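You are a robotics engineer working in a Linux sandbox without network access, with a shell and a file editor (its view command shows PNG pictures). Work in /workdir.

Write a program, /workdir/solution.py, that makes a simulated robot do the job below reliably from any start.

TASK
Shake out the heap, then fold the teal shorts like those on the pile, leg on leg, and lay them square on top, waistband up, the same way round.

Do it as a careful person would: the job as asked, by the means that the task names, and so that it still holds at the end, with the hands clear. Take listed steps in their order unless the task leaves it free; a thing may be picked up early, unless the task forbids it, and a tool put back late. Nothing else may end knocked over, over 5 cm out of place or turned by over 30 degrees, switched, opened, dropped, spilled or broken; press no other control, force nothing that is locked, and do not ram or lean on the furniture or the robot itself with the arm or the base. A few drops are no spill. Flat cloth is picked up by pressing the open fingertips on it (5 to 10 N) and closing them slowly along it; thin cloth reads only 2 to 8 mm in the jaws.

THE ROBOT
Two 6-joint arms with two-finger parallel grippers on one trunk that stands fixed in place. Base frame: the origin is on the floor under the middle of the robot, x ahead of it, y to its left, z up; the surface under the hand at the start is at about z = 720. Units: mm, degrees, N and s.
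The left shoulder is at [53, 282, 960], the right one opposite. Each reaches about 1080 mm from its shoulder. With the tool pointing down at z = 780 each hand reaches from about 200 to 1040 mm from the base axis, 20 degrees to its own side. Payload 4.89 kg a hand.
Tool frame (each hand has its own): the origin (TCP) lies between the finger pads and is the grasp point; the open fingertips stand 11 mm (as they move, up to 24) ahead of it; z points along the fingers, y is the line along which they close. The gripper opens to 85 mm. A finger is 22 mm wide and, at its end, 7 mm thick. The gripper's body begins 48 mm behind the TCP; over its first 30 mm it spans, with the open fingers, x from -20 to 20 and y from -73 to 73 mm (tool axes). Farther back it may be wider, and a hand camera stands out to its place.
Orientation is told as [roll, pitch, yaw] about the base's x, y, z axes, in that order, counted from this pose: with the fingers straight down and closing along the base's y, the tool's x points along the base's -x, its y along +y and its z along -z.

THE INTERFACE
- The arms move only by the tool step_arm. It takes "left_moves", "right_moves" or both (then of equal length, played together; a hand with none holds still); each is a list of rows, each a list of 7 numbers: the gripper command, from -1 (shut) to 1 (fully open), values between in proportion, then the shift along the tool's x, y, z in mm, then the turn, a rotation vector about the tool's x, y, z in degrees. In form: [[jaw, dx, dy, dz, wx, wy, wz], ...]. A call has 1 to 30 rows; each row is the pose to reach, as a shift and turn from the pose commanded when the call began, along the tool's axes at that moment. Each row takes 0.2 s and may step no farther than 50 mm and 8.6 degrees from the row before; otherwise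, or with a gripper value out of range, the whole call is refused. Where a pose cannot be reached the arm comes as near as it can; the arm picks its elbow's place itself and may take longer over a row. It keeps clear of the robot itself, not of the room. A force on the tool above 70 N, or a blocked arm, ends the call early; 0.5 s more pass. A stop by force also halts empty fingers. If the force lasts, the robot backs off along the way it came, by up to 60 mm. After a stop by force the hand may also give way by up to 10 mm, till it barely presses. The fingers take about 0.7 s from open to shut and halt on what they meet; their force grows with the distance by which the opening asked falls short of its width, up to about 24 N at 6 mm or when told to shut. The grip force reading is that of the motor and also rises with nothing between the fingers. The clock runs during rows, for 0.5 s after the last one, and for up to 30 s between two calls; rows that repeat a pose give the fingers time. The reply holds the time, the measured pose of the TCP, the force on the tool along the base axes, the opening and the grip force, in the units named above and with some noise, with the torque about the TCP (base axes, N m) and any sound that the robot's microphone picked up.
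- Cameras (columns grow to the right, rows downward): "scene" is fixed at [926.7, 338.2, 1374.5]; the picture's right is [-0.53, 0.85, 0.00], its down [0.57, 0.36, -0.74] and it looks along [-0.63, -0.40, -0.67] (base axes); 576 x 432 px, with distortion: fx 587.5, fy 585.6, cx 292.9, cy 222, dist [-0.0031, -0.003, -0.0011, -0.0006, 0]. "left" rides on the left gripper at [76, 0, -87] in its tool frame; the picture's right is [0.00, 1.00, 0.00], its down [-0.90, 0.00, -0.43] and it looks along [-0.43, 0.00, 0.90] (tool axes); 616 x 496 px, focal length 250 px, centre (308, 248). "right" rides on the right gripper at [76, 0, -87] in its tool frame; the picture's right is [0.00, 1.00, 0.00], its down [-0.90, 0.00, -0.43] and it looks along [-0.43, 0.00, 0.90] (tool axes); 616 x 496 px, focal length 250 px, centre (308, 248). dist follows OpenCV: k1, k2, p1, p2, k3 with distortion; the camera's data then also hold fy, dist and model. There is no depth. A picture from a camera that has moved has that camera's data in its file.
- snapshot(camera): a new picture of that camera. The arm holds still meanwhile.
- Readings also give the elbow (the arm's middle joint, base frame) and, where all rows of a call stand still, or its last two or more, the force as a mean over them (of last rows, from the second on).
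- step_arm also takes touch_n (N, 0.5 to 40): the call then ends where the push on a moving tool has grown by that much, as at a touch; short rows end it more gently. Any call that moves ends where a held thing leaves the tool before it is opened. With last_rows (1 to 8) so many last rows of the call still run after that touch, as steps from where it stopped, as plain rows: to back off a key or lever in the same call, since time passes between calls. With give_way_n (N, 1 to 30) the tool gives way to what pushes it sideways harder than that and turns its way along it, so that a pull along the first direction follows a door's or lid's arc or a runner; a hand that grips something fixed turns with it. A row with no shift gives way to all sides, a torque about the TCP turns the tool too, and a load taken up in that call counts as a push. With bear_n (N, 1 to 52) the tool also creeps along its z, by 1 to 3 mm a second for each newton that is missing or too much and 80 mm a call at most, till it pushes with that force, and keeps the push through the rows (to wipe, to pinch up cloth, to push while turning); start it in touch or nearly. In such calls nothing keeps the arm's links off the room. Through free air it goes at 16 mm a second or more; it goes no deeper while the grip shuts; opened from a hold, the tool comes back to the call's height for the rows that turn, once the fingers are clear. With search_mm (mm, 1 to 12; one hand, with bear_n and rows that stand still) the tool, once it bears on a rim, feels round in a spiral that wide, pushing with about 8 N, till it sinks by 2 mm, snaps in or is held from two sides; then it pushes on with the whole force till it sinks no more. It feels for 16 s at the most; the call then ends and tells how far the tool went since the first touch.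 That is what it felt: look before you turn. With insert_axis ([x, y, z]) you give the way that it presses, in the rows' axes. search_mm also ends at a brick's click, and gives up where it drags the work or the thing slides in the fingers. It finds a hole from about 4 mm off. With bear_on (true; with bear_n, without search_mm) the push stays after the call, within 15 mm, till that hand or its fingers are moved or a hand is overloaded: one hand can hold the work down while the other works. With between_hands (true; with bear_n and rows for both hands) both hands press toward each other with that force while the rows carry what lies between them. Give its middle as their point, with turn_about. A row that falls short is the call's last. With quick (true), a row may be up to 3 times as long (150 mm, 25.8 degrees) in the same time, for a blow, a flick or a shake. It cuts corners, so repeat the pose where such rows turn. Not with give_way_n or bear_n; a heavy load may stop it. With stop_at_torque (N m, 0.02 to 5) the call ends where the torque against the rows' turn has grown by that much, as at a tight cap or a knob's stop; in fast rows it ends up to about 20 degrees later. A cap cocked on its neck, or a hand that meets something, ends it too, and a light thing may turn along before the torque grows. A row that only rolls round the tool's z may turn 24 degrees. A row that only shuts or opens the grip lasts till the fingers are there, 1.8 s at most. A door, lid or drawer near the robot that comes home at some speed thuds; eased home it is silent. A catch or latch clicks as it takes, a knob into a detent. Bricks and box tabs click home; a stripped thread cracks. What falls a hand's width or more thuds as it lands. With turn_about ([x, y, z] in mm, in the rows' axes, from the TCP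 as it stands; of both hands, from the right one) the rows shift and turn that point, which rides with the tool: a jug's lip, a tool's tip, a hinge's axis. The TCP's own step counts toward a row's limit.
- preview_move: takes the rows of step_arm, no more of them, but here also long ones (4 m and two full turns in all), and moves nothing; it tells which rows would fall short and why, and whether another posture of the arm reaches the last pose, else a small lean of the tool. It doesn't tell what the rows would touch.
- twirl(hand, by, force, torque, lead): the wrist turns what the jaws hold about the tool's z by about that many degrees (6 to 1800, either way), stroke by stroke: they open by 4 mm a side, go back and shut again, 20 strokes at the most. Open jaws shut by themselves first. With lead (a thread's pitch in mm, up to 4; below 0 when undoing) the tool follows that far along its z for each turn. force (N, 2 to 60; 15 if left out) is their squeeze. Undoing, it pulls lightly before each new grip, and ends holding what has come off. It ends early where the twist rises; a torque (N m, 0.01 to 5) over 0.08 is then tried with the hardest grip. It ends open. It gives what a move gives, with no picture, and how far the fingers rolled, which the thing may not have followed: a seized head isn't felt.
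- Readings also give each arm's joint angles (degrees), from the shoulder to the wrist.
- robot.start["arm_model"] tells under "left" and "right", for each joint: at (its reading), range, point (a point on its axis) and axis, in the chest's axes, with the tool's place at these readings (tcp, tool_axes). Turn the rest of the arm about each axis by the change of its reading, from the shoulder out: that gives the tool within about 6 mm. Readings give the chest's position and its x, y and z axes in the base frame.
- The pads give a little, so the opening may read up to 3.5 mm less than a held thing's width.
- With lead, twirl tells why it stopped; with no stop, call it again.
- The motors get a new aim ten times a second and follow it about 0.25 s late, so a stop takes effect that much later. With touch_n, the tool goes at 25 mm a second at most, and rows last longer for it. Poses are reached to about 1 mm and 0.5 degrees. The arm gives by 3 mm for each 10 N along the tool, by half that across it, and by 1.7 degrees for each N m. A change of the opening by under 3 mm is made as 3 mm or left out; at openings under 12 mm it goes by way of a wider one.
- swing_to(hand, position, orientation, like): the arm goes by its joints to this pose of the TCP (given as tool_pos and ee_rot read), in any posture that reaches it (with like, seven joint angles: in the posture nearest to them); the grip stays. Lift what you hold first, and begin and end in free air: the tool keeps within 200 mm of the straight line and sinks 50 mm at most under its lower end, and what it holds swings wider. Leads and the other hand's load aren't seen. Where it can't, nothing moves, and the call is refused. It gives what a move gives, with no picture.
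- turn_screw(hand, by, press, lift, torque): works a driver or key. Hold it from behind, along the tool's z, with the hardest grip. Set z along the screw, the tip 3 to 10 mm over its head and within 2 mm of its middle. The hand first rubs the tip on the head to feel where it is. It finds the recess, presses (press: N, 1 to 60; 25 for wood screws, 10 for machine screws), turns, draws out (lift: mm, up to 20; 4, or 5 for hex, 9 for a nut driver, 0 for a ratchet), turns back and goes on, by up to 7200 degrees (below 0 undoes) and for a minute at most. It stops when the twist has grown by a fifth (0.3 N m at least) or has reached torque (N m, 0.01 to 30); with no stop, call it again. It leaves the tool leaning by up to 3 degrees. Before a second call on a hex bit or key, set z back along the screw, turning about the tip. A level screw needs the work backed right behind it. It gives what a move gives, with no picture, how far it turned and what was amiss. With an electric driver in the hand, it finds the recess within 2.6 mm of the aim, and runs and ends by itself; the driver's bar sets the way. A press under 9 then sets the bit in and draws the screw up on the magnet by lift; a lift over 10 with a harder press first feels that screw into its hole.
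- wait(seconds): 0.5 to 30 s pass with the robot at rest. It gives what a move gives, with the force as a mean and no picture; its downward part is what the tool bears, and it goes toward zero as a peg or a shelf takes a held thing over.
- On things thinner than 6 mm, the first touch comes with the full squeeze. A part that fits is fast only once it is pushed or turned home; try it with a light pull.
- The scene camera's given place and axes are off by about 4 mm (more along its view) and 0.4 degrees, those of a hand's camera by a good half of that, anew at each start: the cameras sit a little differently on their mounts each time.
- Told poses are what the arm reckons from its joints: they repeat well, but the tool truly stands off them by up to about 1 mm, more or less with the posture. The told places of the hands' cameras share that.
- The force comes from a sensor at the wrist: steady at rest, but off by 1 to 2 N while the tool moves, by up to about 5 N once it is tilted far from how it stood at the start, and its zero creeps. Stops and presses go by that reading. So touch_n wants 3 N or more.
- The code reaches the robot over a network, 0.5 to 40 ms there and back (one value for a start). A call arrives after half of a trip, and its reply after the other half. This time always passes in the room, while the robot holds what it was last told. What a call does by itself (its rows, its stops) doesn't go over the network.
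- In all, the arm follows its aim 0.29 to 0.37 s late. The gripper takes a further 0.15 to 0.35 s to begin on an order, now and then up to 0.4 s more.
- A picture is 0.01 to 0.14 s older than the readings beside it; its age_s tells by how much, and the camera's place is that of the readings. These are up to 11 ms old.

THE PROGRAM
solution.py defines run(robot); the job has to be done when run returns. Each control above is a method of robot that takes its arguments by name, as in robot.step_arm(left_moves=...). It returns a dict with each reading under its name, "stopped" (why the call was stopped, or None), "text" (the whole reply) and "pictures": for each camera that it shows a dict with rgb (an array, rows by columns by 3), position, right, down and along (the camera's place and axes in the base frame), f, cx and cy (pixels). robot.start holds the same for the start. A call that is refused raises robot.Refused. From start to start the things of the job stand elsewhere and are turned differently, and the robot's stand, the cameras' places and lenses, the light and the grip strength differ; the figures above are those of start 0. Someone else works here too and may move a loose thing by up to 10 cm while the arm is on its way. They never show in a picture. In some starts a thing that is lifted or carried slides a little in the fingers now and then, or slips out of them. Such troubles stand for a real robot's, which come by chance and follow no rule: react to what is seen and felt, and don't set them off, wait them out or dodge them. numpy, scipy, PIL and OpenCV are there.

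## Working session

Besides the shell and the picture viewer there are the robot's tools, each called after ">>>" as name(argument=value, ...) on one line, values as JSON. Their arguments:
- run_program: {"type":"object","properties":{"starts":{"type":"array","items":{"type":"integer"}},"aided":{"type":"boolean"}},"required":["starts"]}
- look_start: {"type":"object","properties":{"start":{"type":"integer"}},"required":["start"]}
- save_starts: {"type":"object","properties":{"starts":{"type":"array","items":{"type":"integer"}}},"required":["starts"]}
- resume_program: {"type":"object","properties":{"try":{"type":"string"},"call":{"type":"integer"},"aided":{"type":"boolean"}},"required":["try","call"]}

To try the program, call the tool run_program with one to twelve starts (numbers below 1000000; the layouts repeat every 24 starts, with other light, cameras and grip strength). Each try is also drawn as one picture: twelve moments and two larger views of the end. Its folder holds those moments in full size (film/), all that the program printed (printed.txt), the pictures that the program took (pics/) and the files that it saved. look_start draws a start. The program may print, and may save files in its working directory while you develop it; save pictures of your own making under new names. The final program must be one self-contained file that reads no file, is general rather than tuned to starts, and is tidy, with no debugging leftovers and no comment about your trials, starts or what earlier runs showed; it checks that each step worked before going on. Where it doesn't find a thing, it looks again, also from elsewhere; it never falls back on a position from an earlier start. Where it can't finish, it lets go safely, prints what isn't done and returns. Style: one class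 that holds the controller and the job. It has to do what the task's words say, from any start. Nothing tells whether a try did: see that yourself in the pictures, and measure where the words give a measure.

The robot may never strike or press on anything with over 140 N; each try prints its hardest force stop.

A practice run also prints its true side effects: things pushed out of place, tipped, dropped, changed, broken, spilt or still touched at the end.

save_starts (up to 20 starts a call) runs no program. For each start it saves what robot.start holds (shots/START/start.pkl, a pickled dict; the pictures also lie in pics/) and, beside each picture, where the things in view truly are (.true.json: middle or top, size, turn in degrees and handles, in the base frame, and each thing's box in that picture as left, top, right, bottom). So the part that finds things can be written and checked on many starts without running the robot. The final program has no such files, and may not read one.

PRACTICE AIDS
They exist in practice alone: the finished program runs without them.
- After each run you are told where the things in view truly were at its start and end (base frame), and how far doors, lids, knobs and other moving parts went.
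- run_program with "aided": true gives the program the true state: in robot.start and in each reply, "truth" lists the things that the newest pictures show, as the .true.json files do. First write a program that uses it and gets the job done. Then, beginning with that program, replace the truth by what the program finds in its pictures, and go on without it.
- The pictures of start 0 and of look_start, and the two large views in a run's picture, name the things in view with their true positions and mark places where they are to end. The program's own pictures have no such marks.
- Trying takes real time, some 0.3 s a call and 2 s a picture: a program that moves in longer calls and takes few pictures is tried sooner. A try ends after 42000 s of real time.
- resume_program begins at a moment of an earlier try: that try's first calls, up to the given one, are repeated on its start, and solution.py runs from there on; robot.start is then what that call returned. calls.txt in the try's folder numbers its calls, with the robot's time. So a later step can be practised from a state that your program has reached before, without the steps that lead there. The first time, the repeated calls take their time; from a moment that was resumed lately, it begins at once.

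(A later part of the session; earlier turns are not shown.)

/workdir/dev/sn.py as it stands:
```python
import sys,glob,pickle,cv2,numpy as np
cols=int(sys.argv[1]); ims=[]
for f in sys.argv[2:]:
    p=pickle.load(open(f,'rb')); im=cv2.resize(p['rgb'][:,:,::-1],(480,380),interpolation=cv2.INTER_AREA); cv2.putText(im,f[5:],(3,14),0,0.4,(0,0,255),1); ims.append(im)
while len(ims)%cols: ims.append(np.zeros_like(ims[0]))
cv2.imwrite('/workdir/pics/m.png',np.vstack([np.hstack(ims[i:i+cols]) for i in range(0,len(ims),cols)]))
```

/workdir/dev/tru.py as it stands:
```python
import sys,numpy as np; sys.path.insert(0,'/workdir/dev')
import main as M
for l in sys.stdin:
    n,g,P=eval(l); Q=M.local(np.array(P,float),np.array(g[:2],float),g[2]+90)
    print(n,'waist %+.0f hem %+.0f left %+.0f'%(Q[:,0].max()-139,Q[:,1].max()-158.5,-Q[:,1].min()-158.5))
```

```bash
cd /workdir; cp dev/main.py solution.py; cut -c1-170 runs/071_start254/log.txt; python3 dev/sn.py 3 runs/071_start254/snap_*left.pkl runs/071_start254/snap_*neatly*.pkl
```

```text
  snap 1 t=208.1
  snap 2 t=208.1
  fit FLAT ([857, 207], 0.25, 82)
  fit FOLDED ([858, 215], 0.78, 38)
208.1-221.8 stroke (left, [857, 207], 0.25, 340, 135, 297, 8) -> None
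208.1-221.8 open_flap ([857, 207], 0.25, 340) -> None
  snap 3 t=226.0
  snap 4 t=226.0
  fit FLAT ([853, 228], -0.19, 17)
226.0-226.0 plan_fold (<(54273, 2)>, -0.19) -> (left, {left:[821, 407], right:[400, 517]}, lean28 yaw55 lead0)
  bear r [399, 511, 748] F[2, -2, 8] w2.4
  !! fold_leg_on_leg stopped in row 1 (left hand): the force on the tool changed by as much as was asked; the commanded pose now lies on the row's line, as far along as t
  bear l [817, 409, 748] F[0, -2, 9] w4.3
226.0-252.9 fold_leg_on_leg (<(54273, 2)>, -0.19) -> None
  snap 5 t=255.7
  snap 6 t=255.7
  fit HALF ([856, 245], 0.65, 33)
255.7-255.7 turned_edge (<pic>, [856, 245], 0.65, 20) -> 135
255.7-267.0 stroke (right, [856, 245], 0.65, 135, 135, 238, 17) -> None
255.7-267.0 smooth_edge ([856, 245], 0.65, 135) -> None
  snap 7 t=270.3
  snap 8 t=270.3
  fit HALF ([858, 243], 0.29, 32)
270.3-270.3 turned_edge (<pic>, [858, 243], 0.29, 20) -> None
  bear l [600, 217, 749] F[2, -2, 7] w7.1 r [597, -3, 749] F[2, 1, 8] w8.0
  snap 9 t=287.0
  snap 10 t=287.0
  !! pat_down stopped in row 1 (right hand): the force on the tool changed by as much as was asked; the commanded pose now lies on the row's line, as far along as the too
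  !! pat_down stopped in row 1 (right hand): the force on the tool changed by as much as was asked; the commanded pose now lies on the row's line, as far along as the too
  !! pat_down stopped in row 1 (right hand): the force on the tool changed by as much as was asked; the commanded pose now lies on the row's line, as far along as the too
  !! pat_down stopped in row 1 (right hand): the force on the tool changed by as much as was asked; the commanded pose now lies on the row's line, as far along as the too
  !! pat_down stopped in row 1 (right hand): the force on the tool changed by as much as was asked; the commanded pose now lies on the row's line, as far along as the too
299.0-328.1 pat_down () -> None
270.3-328.1 lay_on_pile (<(28886, 2)>, [858, 243], 0.29) -> None
  snap 11 t=330.4
  edges [-5, -5] [4, 5]
  fit FOLDED ([305, -177], 2.58, 19)
328.1-330.4 lies_neatly () -> True PILE ([304, -178], 3.00)
```

View /workdir/pics/m.png

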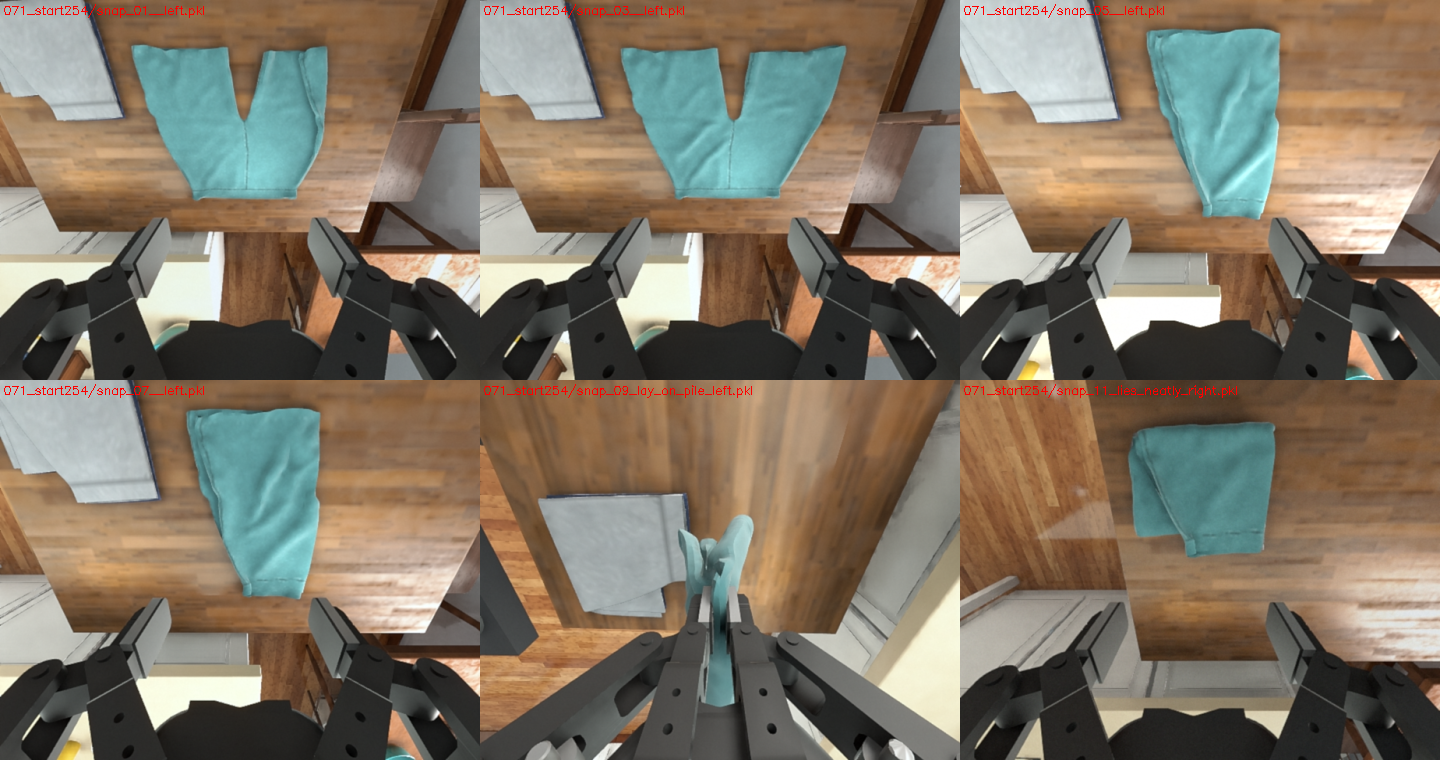

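```bash
cd /workdir; cmp solution.py dev/main.py && echo same; cp dev/main.py dev/main_v10.py; diff dev/main_v9.py dev/main.py; awk 'length>120' solution.py; python3 -c "import ast;ast.parse(open('solution.py').read())"; ls runs | tail -3
```

```text
same
54c54
< LEEWAY = np.array([(13.0, 12.0), (9.0, 10.0)])
---
> LEEWAY = np.array([(12.0, 13.0), (8.0, 7.0)])
883c883,884
<             spot = place([(-down, -SIDE[stroker] * out)], origin, angle)[0]
---
>             below = down if hand == stroker else min(down, CROTCH - 45)
>             spot = place([(-below, -SIDE[stroker] * out)], origin, angle)[0]
896c897
<     def open_flap(self, origin, angle):
---
>     def open_flap(self, origin, angle, down):
899c900
<         self.stroke("left", origin, angle, 240, 135, min(side_seam(240) + 12, room), 8)
---
>         self.stroke("left", origin, angle, down, 135, min(side_seam(down) + 12, room), 8)
908c909
<     def pile_path(self, pitch):
---
>     def pile_path(self, leftward, pitch):
912c913
<         for hand, (down, out) in zip(HANDS, GRIPS):
---
>         for hand, (down, out) in zip(HANDS, GRIPS - (0, leftward)):
922,924c923,930
<     def lay_on_pile(self, origin, angle):
<         """Lift the shorts along the cross fold, so that both ends hang down, and draw them onto the pile."""
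<         spots = dict(zip(HANDS, place(GRIPS * (-1, 1), origin, angle)))
---
>     def lay_on_pile(self, cloth, origin, angle):
>         """Lift the shorts along the cross fold, so that both ends hang down, and draw them onto the pile.
> 
>         The fold makes up for a corner that stands out from the waist; extra width is shared between both sides.
>         """
>         up, out = local(cloth, origin, angle).T
>         higher, leftward = max(up.max() - 12, 0) / 2, np.clip(0.7 * (np.ptp(out) - 308), 0, 12)
>         spots = dict(zip(HANDS, place(GRIPS * (-1, 1) + (higher, 0), origin, angle)))
929c935
<         known, hover = self.pile, {hand: path[0] for hand, path in self.pile_path(0).items()}
---
>         known, hover = self.pile, {hand: path[0] for hand, path in self.pile_path(leftward, 0).items()}
934c940
<         paths = self.first_possible(self.pile_path(pitch) for pitch in (0, 15, 25, 35, 45, 55))
---
>         paths = self.first_possible(self.pile_path(leftward, pitch) for pitch in (0, 15, 25, 35, 45, 55))
984,985c990
<                     ear = max(local(cloth, origin, angle)[:, 0].max() - 12, 0)
<                     return "lay_on_pile", origin + ear / 2 * direction(angle), angle
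---
>                     return "lay_on_pile", cloth, origin, angle
995c1000
<                 return "open_flap", origin, angle
---
>                 return "open_flap", origin, angle, 340 if last == "open_flap" else 240
070_start258
070_start259
071_start254
```

>>> run_program(starts=[260,262,267,268,270,271,272,273,274,275,277,280])

```text
start 260: the program ran to its end; ended at 259 s after 235 calls; force stops 0; side effects: none; picture: runs/072_start260/film.png
truly, at the start (base frame, mm): teal shorts middle [545.0, 104.0, 752.0], its own corners (two of the hem, then the upper outer ends) [[565.0, 150.0, 721.0], [454.0, 163.0, 721.0], [415.0, 54.0, 725.0], [546.0, 5.0, 723.0]], the middle of its top edge [463.0, 95.0, 721.0], 18% lying open; folded grey shorts middle [338.0, -301.0, 744.0], turned -96.0 degrees; folded blue shorts middle [326.0, -300.0, 728.0], turned -97.0 degrees
truly, at the end (base frame, mm): teal shorts middle [327.0, -278.0, 762.0], its own corners (two of the hem, then the upper outer ends) [[356.0, -423.0, 764.0], [382.0, -454.0, 754.0], [471.0, -338.0, 758.0], [454.0, -330.0, 770.0]], the middle of its top edge [484.0, -159.0, 761.0], 31% lying open; folded grey shorts middle [338.0, -301.0, 744.0], turned -96.0 degrees; folded blue shorts middle [326.0, -300.0, 728.0], turned -97.0 degrees
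Done: the shorts lie folded on the pile.

start 262: the program ran to its end; ended at 1345 s after 1196 calls; force stops 0; side effects: none; picture: runs/072_start262/film.png
truly, at the start (base frame, mm): teal shorts middle [784.0, 21.0, 752.0], its own corners (two of the hem, then the upper outer ends) [[802.0, 67.0, 721.0], [691.0, 77.0, 721.0], [655.0, -32.0, 725.0], [786.0, -79.0, 723.0]], the middle of its top edge [702.0, 10.0, 721.0], 18% lying open; folded grey shorts middle [660.0, -373.0, 744.0], turned -87.0 degrees; folded blue shorts middle [650.0, -377.0, 728.0], turned -88.0 degrees
truly, at the end (base frame, mm): teal shorts middle [646.0, -355.0, 762.0], its own corners (two of the hem, then the upper outer ends) [[719.0, -506.0, 755.0], [729.0, -505.0, 755.0], [792.0, -392.0, 759.0], [783.0, -382.0, 777.0]], the middle of its top edge [778.0, -213.0, 766.0], 30% lying open; folded grey shorts middle [660.0, -373.0, 744.0], turned -87.0 degrees; folded blue shorts middle [650.0, -377.0, 728.0], turned -88.0 degrees
Trying again: the shorts do not lie neatly on the pile
Trying again: the shorts do not lie neatly on the pile
Done: the shorts lie folded on the pile.

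start 267: the program ran to its end; ended at 290 s after 264 calls; force stops 0; side effects: none; picture: runs/072_start267/film.png
truly, at the start (base frame, mm): teal shorts middle [543.0, 215.0, 752.0], its own corners (two of the hem, then the upper outer ends) [[573.0, 254.0, 721.0], [469.0, 294.0, 721.0], [405.0, 197.0, 725.0], [520.0, 118.0, 723.0]], the middle of its top edge [462.0, 226.0, 721.0], 18% lying open; folded grey shorts middle [409.0, -184.0, 744.0], turned -85.0 degrees; folded blue shorts middle [400.0, -186.0, 728.0], turned -86.0 degrees
truly, at the end (base frame, mm): teal shorts middle [389.0, -176.0, 761.0], its own corners (two of the hem, then the upper outer ends) [[487.0, -333.0, 750.0], [462.0, -308.0, 754.0], [528.0, -197.0, 779.0], [536.0, -215.0, 768.0]], the middle of its top edge [524.0, -40.0, 754.0], 31% lying open; folded grey shorts middle [409.0, -184.0, 744.0], turned -85.0 degrees; folded blue shorts middle [400.0, -186.0, 728.0], turned -86.0 degrees
Done: the shorts lie folded on the pile.

start 268: the program ran to its end; ended at 254 s after 238 calls; force stops 0; side effects: none; picture: runs/072_start268/film.png
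truly, at the start (base frame, mm): teal shorts middle [577.0, 3.0, 752.0], its own corners (two of the hem, then the upper outer ends) [[582.0, 53.0, 721.0], [473.0, 32.0, 721.0], [469.0, -84.0, 725.0], [608.0, -92.0, 723.0]], the middle of its top edge [502.0, -30.0, 721.0], 18% lying open; folded grey shorts middle [309.0, -433.0, 744.0], turned -89.0 degrees; folded blue shorts middle [298.0, -438.0, 728.0], turned -90.0 degrees
truly, at the end (base frame, mm): teal shorts middle [291.0, -410.0, 762.0], its own corners (two of the hem, then the upper outer ends) [[340.0, -541.0, 757.0], [377.0, -584.0, 749.0], [435.0, -476.0, 761.0], [430.0, -447.0, 776.0]], the middle of its top edge [440.0, -283.0, 754.0], 31% lying open; folded grey shorts middle [309.0, -433.0, 744.0], turned -89.0 degrees; folded blue shorts middle [298.0, -438.0, 728.0], turned -90.0 degrees
Done: the shorts lie folded on the pile.

start 270: the program ran to its end; ended at 214 s after 207 calls; force stops 0; side effects: none; picture: runs/072_start270/film.png
truly, at the start (base frame, mm): teal shorts middle [668.0, 41.0, 752.0], its own corners (two of the hem, then the upper outer ends) [[695.0, 82.0, 721.0], [588.0, 115.0, 721.0], [531.0, 14.0, 725.0], [651.0, -58.0, 723.0]], the middle of its top edge [585.0, 46.0, 721.0], 18% lying open; folded grey shorts middle [501.0, -356.0, 744.0], turned -79.0 degrees; folded blue shorts middle [493.0, -355.0, 728.0], turned -80.0 degrees
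truly, at the end (base frame, mm): teal shorts middle [479.0, -340.0, 763.0], its own corners (two of the hem, then the upper outer ends) [[545.0, -463.0, 753.0], [580.0, -507.0, 757.0], [635.0, -363.0, 756.0], [626.0, -366.0, 771.0]], the middle of its top edge [601.0, -187.0, 766.0], 30% lying open; folded grey shorts middle [501.0, -356.0, 744.0], turned -79.0 degrees; folded blue shorts middle [493.0, -355.0, 728.0], turned -80.0 degrees
Done: the shorts lie folded on the pile.

start 271: the program ran to its end; ended at 964 s after 869 calls; force stops 0; side effects: none; picture: runs/072_start271/film.png
truly, at the start (base frame, mm): teal shorts middle [567.0, -66.0, 752.0], its own corners (two of the hem, then the upper outer ends) [[585.0, -20.0, 721.0], [474.0, -10.0, 721.0], [438.0, -120.0, 725.0], [570.0, -166.0, 723.0]], the middle of its top edge [485.0, -77.0, 721.0], 18% lying open; folded grey shorts middle [373.0, -434.0, 744.0], turned -88.0 degrees; folded blue shorts middle [363.0, -438.0, 728.0], turned -89.0 degrees
truly, at the end (base frame, mm): teal shorts middle [357.0, -420.0, 762.0], its own corners (two of the hem, then the upper outer ends) [[406.0, -555.0, 753.0], [425.0, -572.0, 760.0], [504.0, -484.0, 766.0], [483.0, -446.0, 776.0]], the middle of its top edge [500.0, -297.0, 755.0], 31% lying open; folded grey shorts middle [373.0, -434.0, 744.0], turned -88.0 degrees; folded blue shorts middle [363.0, -438.0, 728.0], turned -89.0 degrees
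Trying again: the shorts do not lie neatly on the pile
Done: the shorts lie folded on the pile.

start 272: the program ran to its end; ended at 443 s after 414 calls; force stops 0; side effects: none; picture: runs/072_start272/film.png
truly, at the start (base frame, mm): teal shorts middle [562.0, 11.0, 752.0], its own corners (two of the hem, then the upper outer ends) [[571.0, 59.0, 721.0], [460.0, 48.0, 721.0], [445.0, -67.0, 725.0], [584.0, -87.0, 723.0]], the middle of its top edge [483.0, -16.0, 721.0], 18% lying open; folded grey shorts middle [366.0, -404.0, 744.0], turned -91.0 degrees; folded blue shorts middle [355.0, -410.0, 728.0], turned -92.0 degrees
truly, at the end (base frame, mm): teal shorts middle [360.0, -382.0, 762.0], its own corners (two of the hem, then the upper outer ends) [[417.0, -544.0, 760.0], [438.0, -545.0, 759.0], [508.0, -433.0, 747.0], [492.0, -442.0, 770.0]], the middle of its top edge [512.0, -263.0, 772.0], 31% lying open; folded grey shorts middle [366.0, -404.0, 744.0], turned -91.0 degrees; folded blue shorts middle [355.0, -410.0, 728.0], turned -92.0 degrees
Trying again: stopped in row 3 (right hand): the held thing left the tool; the commanded pose is now the measured one
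Done: the shorts lie folded on the pile.

start 273: the program ran to its end; ended at 304 s after 277 calls; force stops 0; side effects: none; picture: runs/072_start273/film.png
truly, at the start (base frame, mm): teal shorts middle [534.0, -93.0, 752.0], its own corners (two of the hem, then the upper outer ends) [[554.0, -47.0, 721.0], [443.0, -34.0, 721.0], [404.0, -143.0, 725.0], [535.0, -192.0, 723.0]], the middle of its top edge [452.0, -102.0, 721.0], 18% lying open; folded grey shorts middle [417.0, -421.0, 744.0], turned -101.0 degrees; folded blue shorts middle [409.0, -416.0, 728.0], turned -102.0 degrees
truly, at the end (base frame, mm): teal shorts middle [409.0, -401.0, 762.0], its own corners (two of the hem, then the upper outer ends) [[453.0, -581.0, 759.0], [420.0, -566.0, 753.0], [539.0, -469.0, 780.0], [555.0, -461.0, 757.0]], the middle of its top edge [576.0, -299.0, 765.0], 32% lying open; folded grey shorts middle [417.0, -421.0, 744.0], turned -101.0 degrees; folded blue shorts middle [409.0, -416.0, 728.0], turned -102.0 degrees
Done: the shorts lie folded on the pile.

start 274: the program ran to its end; ended at 592 s after 537 calls; force stops 0; side effects: none; picture: runs/072_start274/film.png
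truly, at the start (base frame, mm): teal shorts middle [561.0, 138.0, 752.0], its own corners (two of the hem, then the upper outer ends) [[575.0, 185.0, 721.0], [463.0, 186.0, 721.0], [437.0, 73.0, 725.0], [573.0, 39.0, 723.0]], the middle of its top edge [480.0, 119.0, 721.0], 18% lying open; folded grey shorts middle [366.0, -259.0, 744.0], turned -76.0 degrees; folded blue shorts middle [356.0, -256.0, 728.0], turned -77.0 degrees
truly, at the end (base frame, mm): teal shorts middle [344.0, -238.0, 762.0], its own corners (two of the hem, then the upper outer ends) [[413.0, -365.0, 759.0], [455.0, -364.0, 754.0], [497.0, -243.0, 759.0], [483.0, -254.0, 768.0]], the middle of its top edge [459.0, -86.0, 771.0], 30% lying open; folded grey shorts middle [366.0, -259.0, 744.0], turned -76.0 degrees; folded blue shorts middle [356.0, -256.0, 728.0], turned -77.0 degrees
Trying again: the shorts do not lie neatly on the pile
Done: the shorts lie folded on the pile.

start 275: the program ran to its end; ended at 259 s after 259 calls; force stops 0; side effects: none; picture: runs/072_start275/film.png
truly, at the start (base frame, mm): teal shorts middle [621.0, -25.0, 752.0], its own corners (two of the hem, then the upper outer ends) [[630.0, 23.0, 721.0], [519.0, 11.0, 721.0], [505.0, -104.0, 725.0], [644.0, -123.0, 723.0]], the middle of its top edge [543.0, -53.0, 721.0], 18% lying open; folded grey shorts middle [393.0, -359.0, 744.0], turned -90.0 degrees; folded blue shorts middle [382.0, -365.0, 728.0], turned -91.0 degrees
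truly, at the end (base frame, mm): teal shorts middle [371.0, -339.0, 761.0], its own corners (two of the hem, then the upper outer ends) [[432.0, -503.0, 754.0], [449.0, -497.0, 755.0], [524.0, -376.0, 764.0], [508.0, -394.0, 774.0]], the middle of its top edge [522.0, -217.0, 770.0], 31% lying open; folded grey shorts middle [393.0, -359.0, 744.0], turned -90.0 degrees; folded blue shorts middle [382.0, -365.0, 728.0], turned -91.0 degrees
Done: the shorts lie folded on the pile.

start 277: the program ran to its end; ended at 350 s after 309 calls; force stops 0; side effects: none; picture: runs/072_start277/film.png
truly, at the start (base frame, mm): teal shorts middle [617.0, -28.0, 752.0], its own corners (two of the hem, then the upper outer ends) [[620.0, 21.0, 721.0], [511.0, -2.0, 721.0], [510.0, -118.0, 725.0], [650.0, -122.0, 723.0]], the middle of its top edge [542.0, -63.0, 721.0], 18% lying open; folded grey shorts middle [468.0, -489.0, 744.0], turned -100.0 degrees; folded blue shorts middle [459.0, -484.0, 728.0], turned -101.0 degrees
truly, at the end (base frame, mm): teal shorts middle [469.0, -463.0, 763.0], its own corners (two of the hem, then the upper outer ends) [[488.0, -591.0, 754.0], [510.0, -644.0, 754.0], [609.0, -541.0, 752.0], [597.0, -528.0, 774.0]], the middle of its top edge [639.0, -362.0, 764.0], 31% lying open; folded grey shorts middle [468.0, -489.0, 744.0], turned -100.0 degrees; folded blue shorts middle [459.0, -484.0, 728.0], turned -101.0 degrees
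Done: the shorts lie folded on the pile.

start 280: the program ran to its end; ended at 274 s after 251 calls; force stops 0; side effects: none; picture: runs/072_start280/film.png
truly, at the start (base frame, mm): teal shorts middle [685.0, 86.0, 752.0], its own corners (two of the hem, then the upper outer ends) [[681.0, 136.0, 721.0], [577.0, 94.0, 721.0], [595.0, -20.0, 725.0], [733.0, -1.0, 723.0]], the middle of its top edge [617.0, 39.0, 721.0], 19% lying open; folded grey shorts middle [439.0, -367.0, 744.0], turned -85.0 degrees; folded blue shorts middle [429.0, -369.0, 728.0], turned -86.0 degrees
truly, at the end (base frame, mm): teal shorts middle [419.0, -352.0, 761.0], its own corners (two of the hem, then the upper outer ends) [[525.0, -500.0, 759.0], [493.0, -484.0, 756.0], [546.0, -398.0, 776.0], [563.0, -369.0, 760.0]], the middle of its top edge [552.0, -233.0, 767.0], 30% lying open; folded grey shorts middle [439.0, -367.0, 744.0], turned -85.0 degrees; folded blue shorts middle [429.0, -369.0, 728.0], turned -86.0 degrees
Done: the shorts lie folded on the pile.
```

```bash
cd /workdir; rm -rf keep/*; cp -r runs/072_start* keep/; for d in runs/072*; do echo $d $(ls $d/pics | wc -l); done; python3 dev/wid.py runs/072*
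```

```text
runs/072_start260 42
runs/072_start262 166
runs/072_start267 48
runs/072_start268 42
runs/072_start270 38
runs/072_start271 140
runs/072_start272 66
runs/072_start273 52
runs/072_start274 82
runs/072_start275 46
runs/072_start277 52
runs/072_start280 44
072_start260 half: fold [ 0. -3.  0.] hem out 312 W 315 top 12 bottom -471 | low [-3.  2.] high [ -4. -10.] size [ -1. -11.] gap 15 notch 7
072_start262 half: fold [ 3. -5. -1.] hem out 304 W 309 top 11 bottom -476 | low [6. 3.] high [ 8. -3.] size [ 3. -6.] gap 13 notch 12
072_start262 half: fold [ 2. -1. -0.] hem out 310 W 312 top 13 bottom -472 | low [8. 3.] high [14. -4.] size [ 7. -8.] gap 13 notch 13
072_start262 half: fold [-0.  3.  9.] hem out 306 W 307 top 13 bottom -470 | low [2. 4.] high [-10. -11.] size [-11. -15.] gap 14 notch 15
072_start267 half: fold [ 2. -2.  1.] hem out 307 W 309 top 7 bottom -472 | low [-6.  9.] high [-11.  -5.] size [ -4. -14.] gap 20 notch 13
072_start268 half: fold [-2. -6. -5.] hem out 314 W 320 top 11 bottom -476 | low [-3. -7.] high [-11.  -9.] size [-8. -2.] gap 20 notch 8
072_start270 half: fold [3. 1. 4.] hem out 319 W 318 top 7 bottom -466 | low [-6.  1.] high [-11.   1.] size [-5.  1.] gap 16 notch -3
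072_start271 half: fold [-1. -1. -1.] hem out 315 W 316 top 10 bottom -474 | low [-3.  5.] high [ 1. 10.] size [4. 4.] gap 15 notch -9
072_start271 half: fold [ 3.  2. -5.] hem out 305 W 310 top 1 bottom -470 | low [-3.  5.] high [-7. -1.] size [-4. -5.] gap 13 notch -0
072_start272 half: fold [-1.  0.  2.] hem out 311 W 311 top 12 bottom -473 | low [ 2. -1.] high [  3. -17.] size [  1. -16.] gap 15 notch 13
072_start273 half: fold [4. 2. 5.] hem out 306 W 304 top 9 bottom -471 | low [0. 1.] high [-1.  1.] size [-1.  1.] gap 14 notch 15
072_start274 half: fold [ 6. -2.  1.] hem out 314 W 316 top 11 bottom -469 | low [-4.  2.] high [ 9. -4.] size [13. -6.] gap 14 notch 2
072_start274 half: fold [ 3. -0.  1.] hem out 307 W 309 top 11 bottom -465 | low [-4.  0.] high [-12. -15.] size [ -8. -16.] gap 17 notch 14
072_start275 half: fold [2. 0. 6.] hem out 306 W 306 top 8 bottom -480 | low [-8.  4.] high [-10.  -7.] size [ -2. -10.] gap 10 notch 3
072_start277 half: fold [ 8. -0.  1.] hem out 311 W 311 top 13 bottom -468 | low [ 6. -8.] high [  5. -12.] size [-0. -4.] gap 11 notch 16
072_start280 half: fold [ 4. -1.  5.] hem out 311 W 311 top 16 bottom -486 | low [-5.  5.] high [-11. -11.] size [ -5. -15.] gap 25 notch 20
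```

```bash
cd /workdir; for d in keep/072*; do r=runs/$(basename $d); [ -d $r/pics ] || cp -r $d/pics $r/; done
python3 dev/chk.py 4 072_start260:338,-301,-96 072_start262:660,-373,-87 072_start267:409,-184,-85 072_start268:309,-433,-89 072_start270:501,-356,-79 072_start271:373,-434,-88 072_start272:366,-404,-91 072_start273:417,-421,-101 072_start274:366,-259,-76 072_start275:393,-359,-90 072_start277:468,-489,-100 072_start280:439,-367,-85
python3 dev/tru.py <<'EOF'
260,(338,-301,-96),[(356,-423),(382,-454),(471,-338),(454,-330),(484,-159)]
262,(660,-373,-87),[(719,-506),(729,-505),(792,-392),(783,-382),(778,-213)]
267,(409,-184,-85),[(487,-333),(462,-308),(528,-197),(536,-215),(524,-40)]
268,(309,-433,-89),[(340,-541),(377,-584),(435,-476),(430,-447),(440,-283)]
270,(501,-356,-79),[(545,-463),(580,-507),(635,-363),(626,-366),(601,-187)]
271,(373,-434,-88),[(406,-555),(425,-572),(504,-484),(483,-446),(500,-297)]
272,(366,-404,-91),[(417,-544),(438,-545),(508,-433),(492,-442),(512,-263)]
273,(417,-421,-101),[(453,-581),(420,-566),(539,-469),(555,-461),(576,-299)]
274,(366,-259,-76),[(413,-365),(455,-364),(497,-243),(483,-254),(459,-86)]
275,(393,-359,-90),[(432,-503),(449,-497),(524,-376),(508,-394),(522,-217)]
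277,(468,-489,-100),[(488,-591),(510,-644),(609,-541),(597,-528),(639,-362)]
280,(439,-367,-85),[(525,-500),(493,-484),(546,-398),(563,-369),(552,-233)]
EOF
cmp solution.py runs/072_start260/solution.py && echo "solution.py is the tested file"; grep -nE "open\(|pickle|truth|imwrite|TODO|^class " solution.py
```

```text
072_start260 edges vs true box: fold +3 left -2 waist -7 hem -11  size -4 x -13
072_start262 edges vs true box: fold -8 left -4 waist -7 hem -16  size -15 x -20
072_start267 edges vs true box: fold +7 left -17 waist -15 hem +1  size -8 x -16
072_start268 edges vs true box: fold +1 left +8 waist -9 hem -10  size -9 x -2
072_start270 edges vs true box: fold +7 left -5 waist -12 hem +3  size -5 x -1
072_start271 edges vs true box: fold +4 left -3 waist -9 hem -4  size -5 x -7
072_start272 edges vs true box: fold -9 left -0 waist +5 hem -19  size -4 x -19
072_start273 edges vs true box: fold -4 left -6 waist +1 hem +0  size -3 x -5
072_start274 edges vs true box: fold -2 left +3 waist -8 hem -21  size -10 x -19
072_start275 edges vs true box: fold +12 left -4 waist -15 hem -11  size -4 x -16
072_start277 edges vs true box: fold -11 left +8 waist +10 hem -15  size -1 x -7
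072_start280 edges vs true box: fold +8 left -11 waist -17 hem -9  size -9 x -20
260 waist -3 hem -11 left -2
262 waist -8 hem -23 left -5
267 waist -12 hem -3 left -25
268 waist -5 hem -6 left -11
270 waist -9 hem +5 left -12
271 waist -7 hem -19 left -26
272 waist +5 hem -19 left -15
273 waist +4 hem -8 left -8
274 waist -7 hem -35 left -13
275 waist -8 hem -14 left -16
277 waist +9 hem -13 left -4
280 waist -15 hem -19 left -35
solution.py is the tested file
229:class ShortsFolder:
```

View /workdir/pics/m.png

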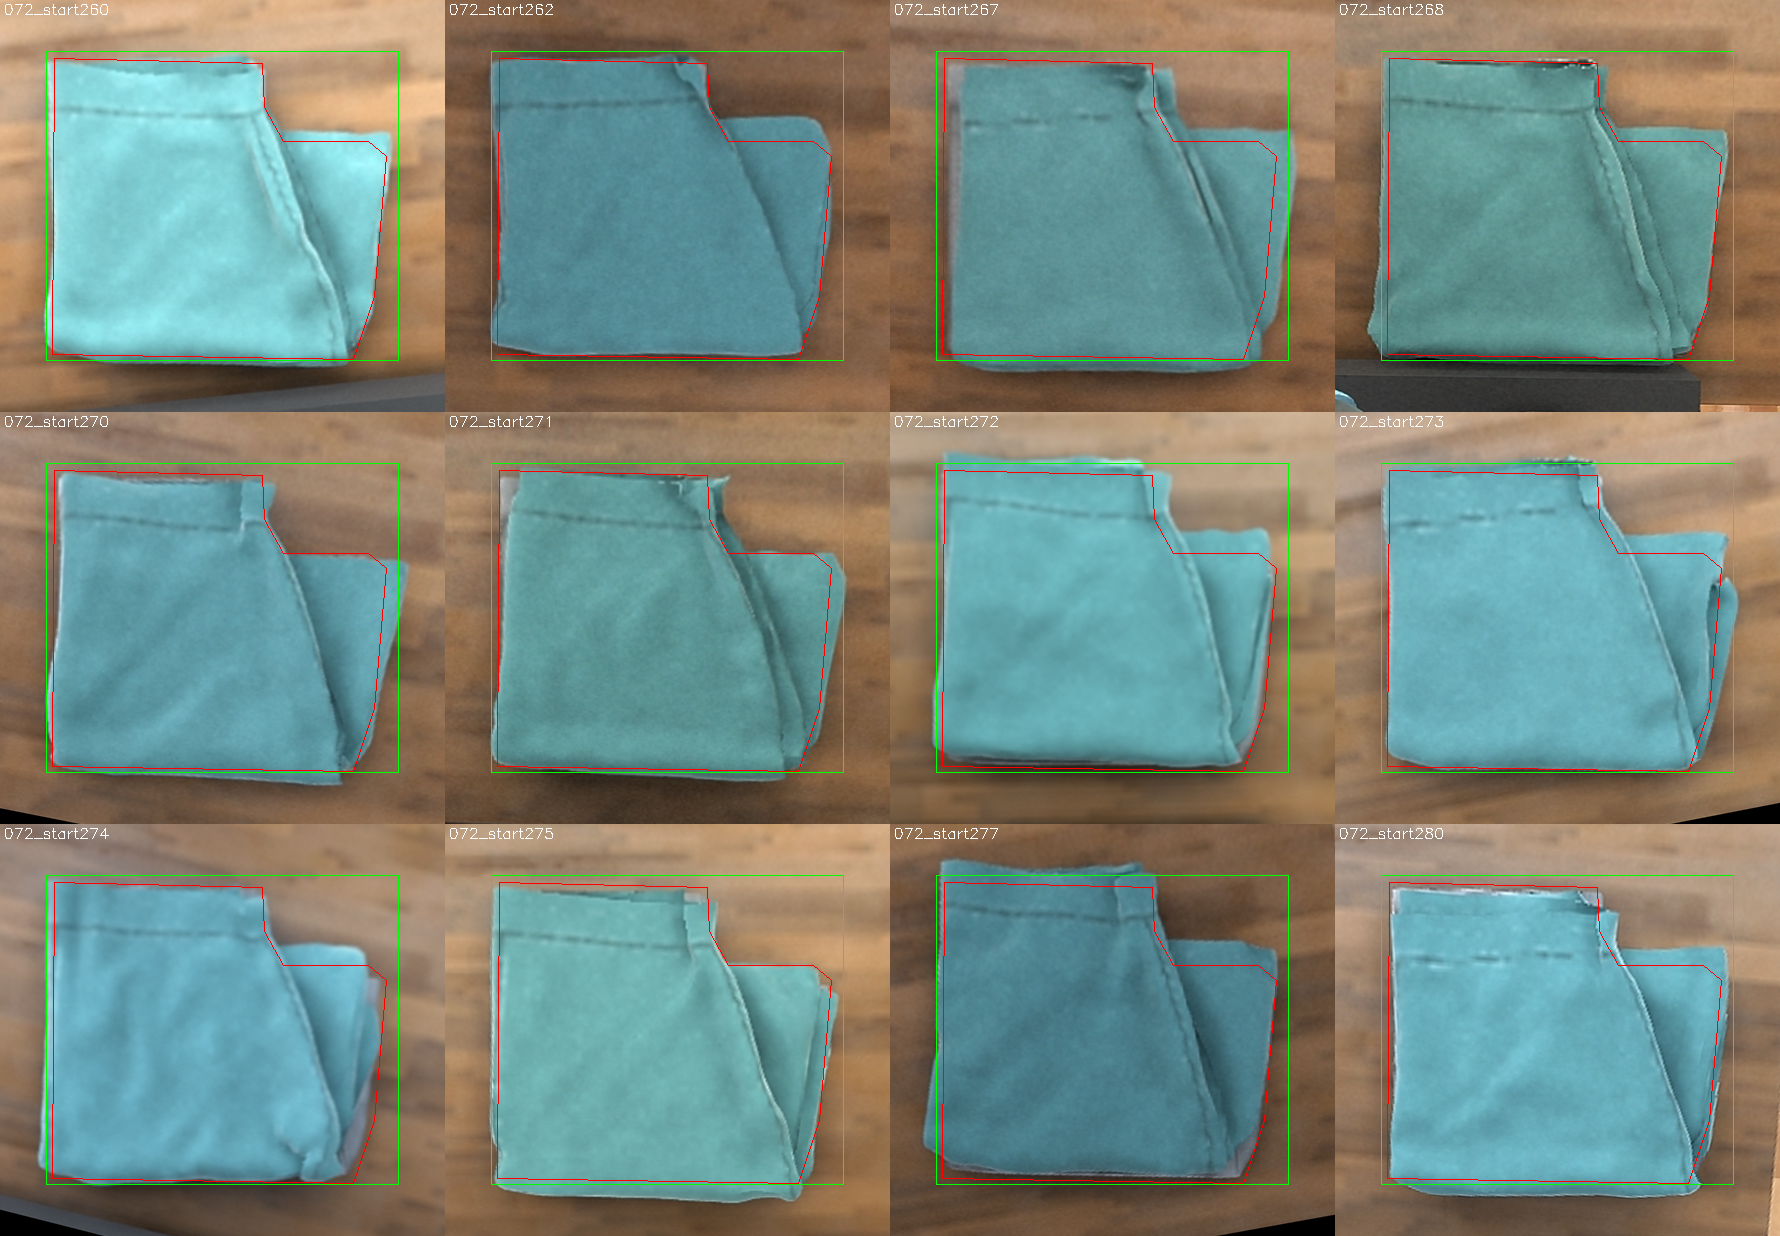

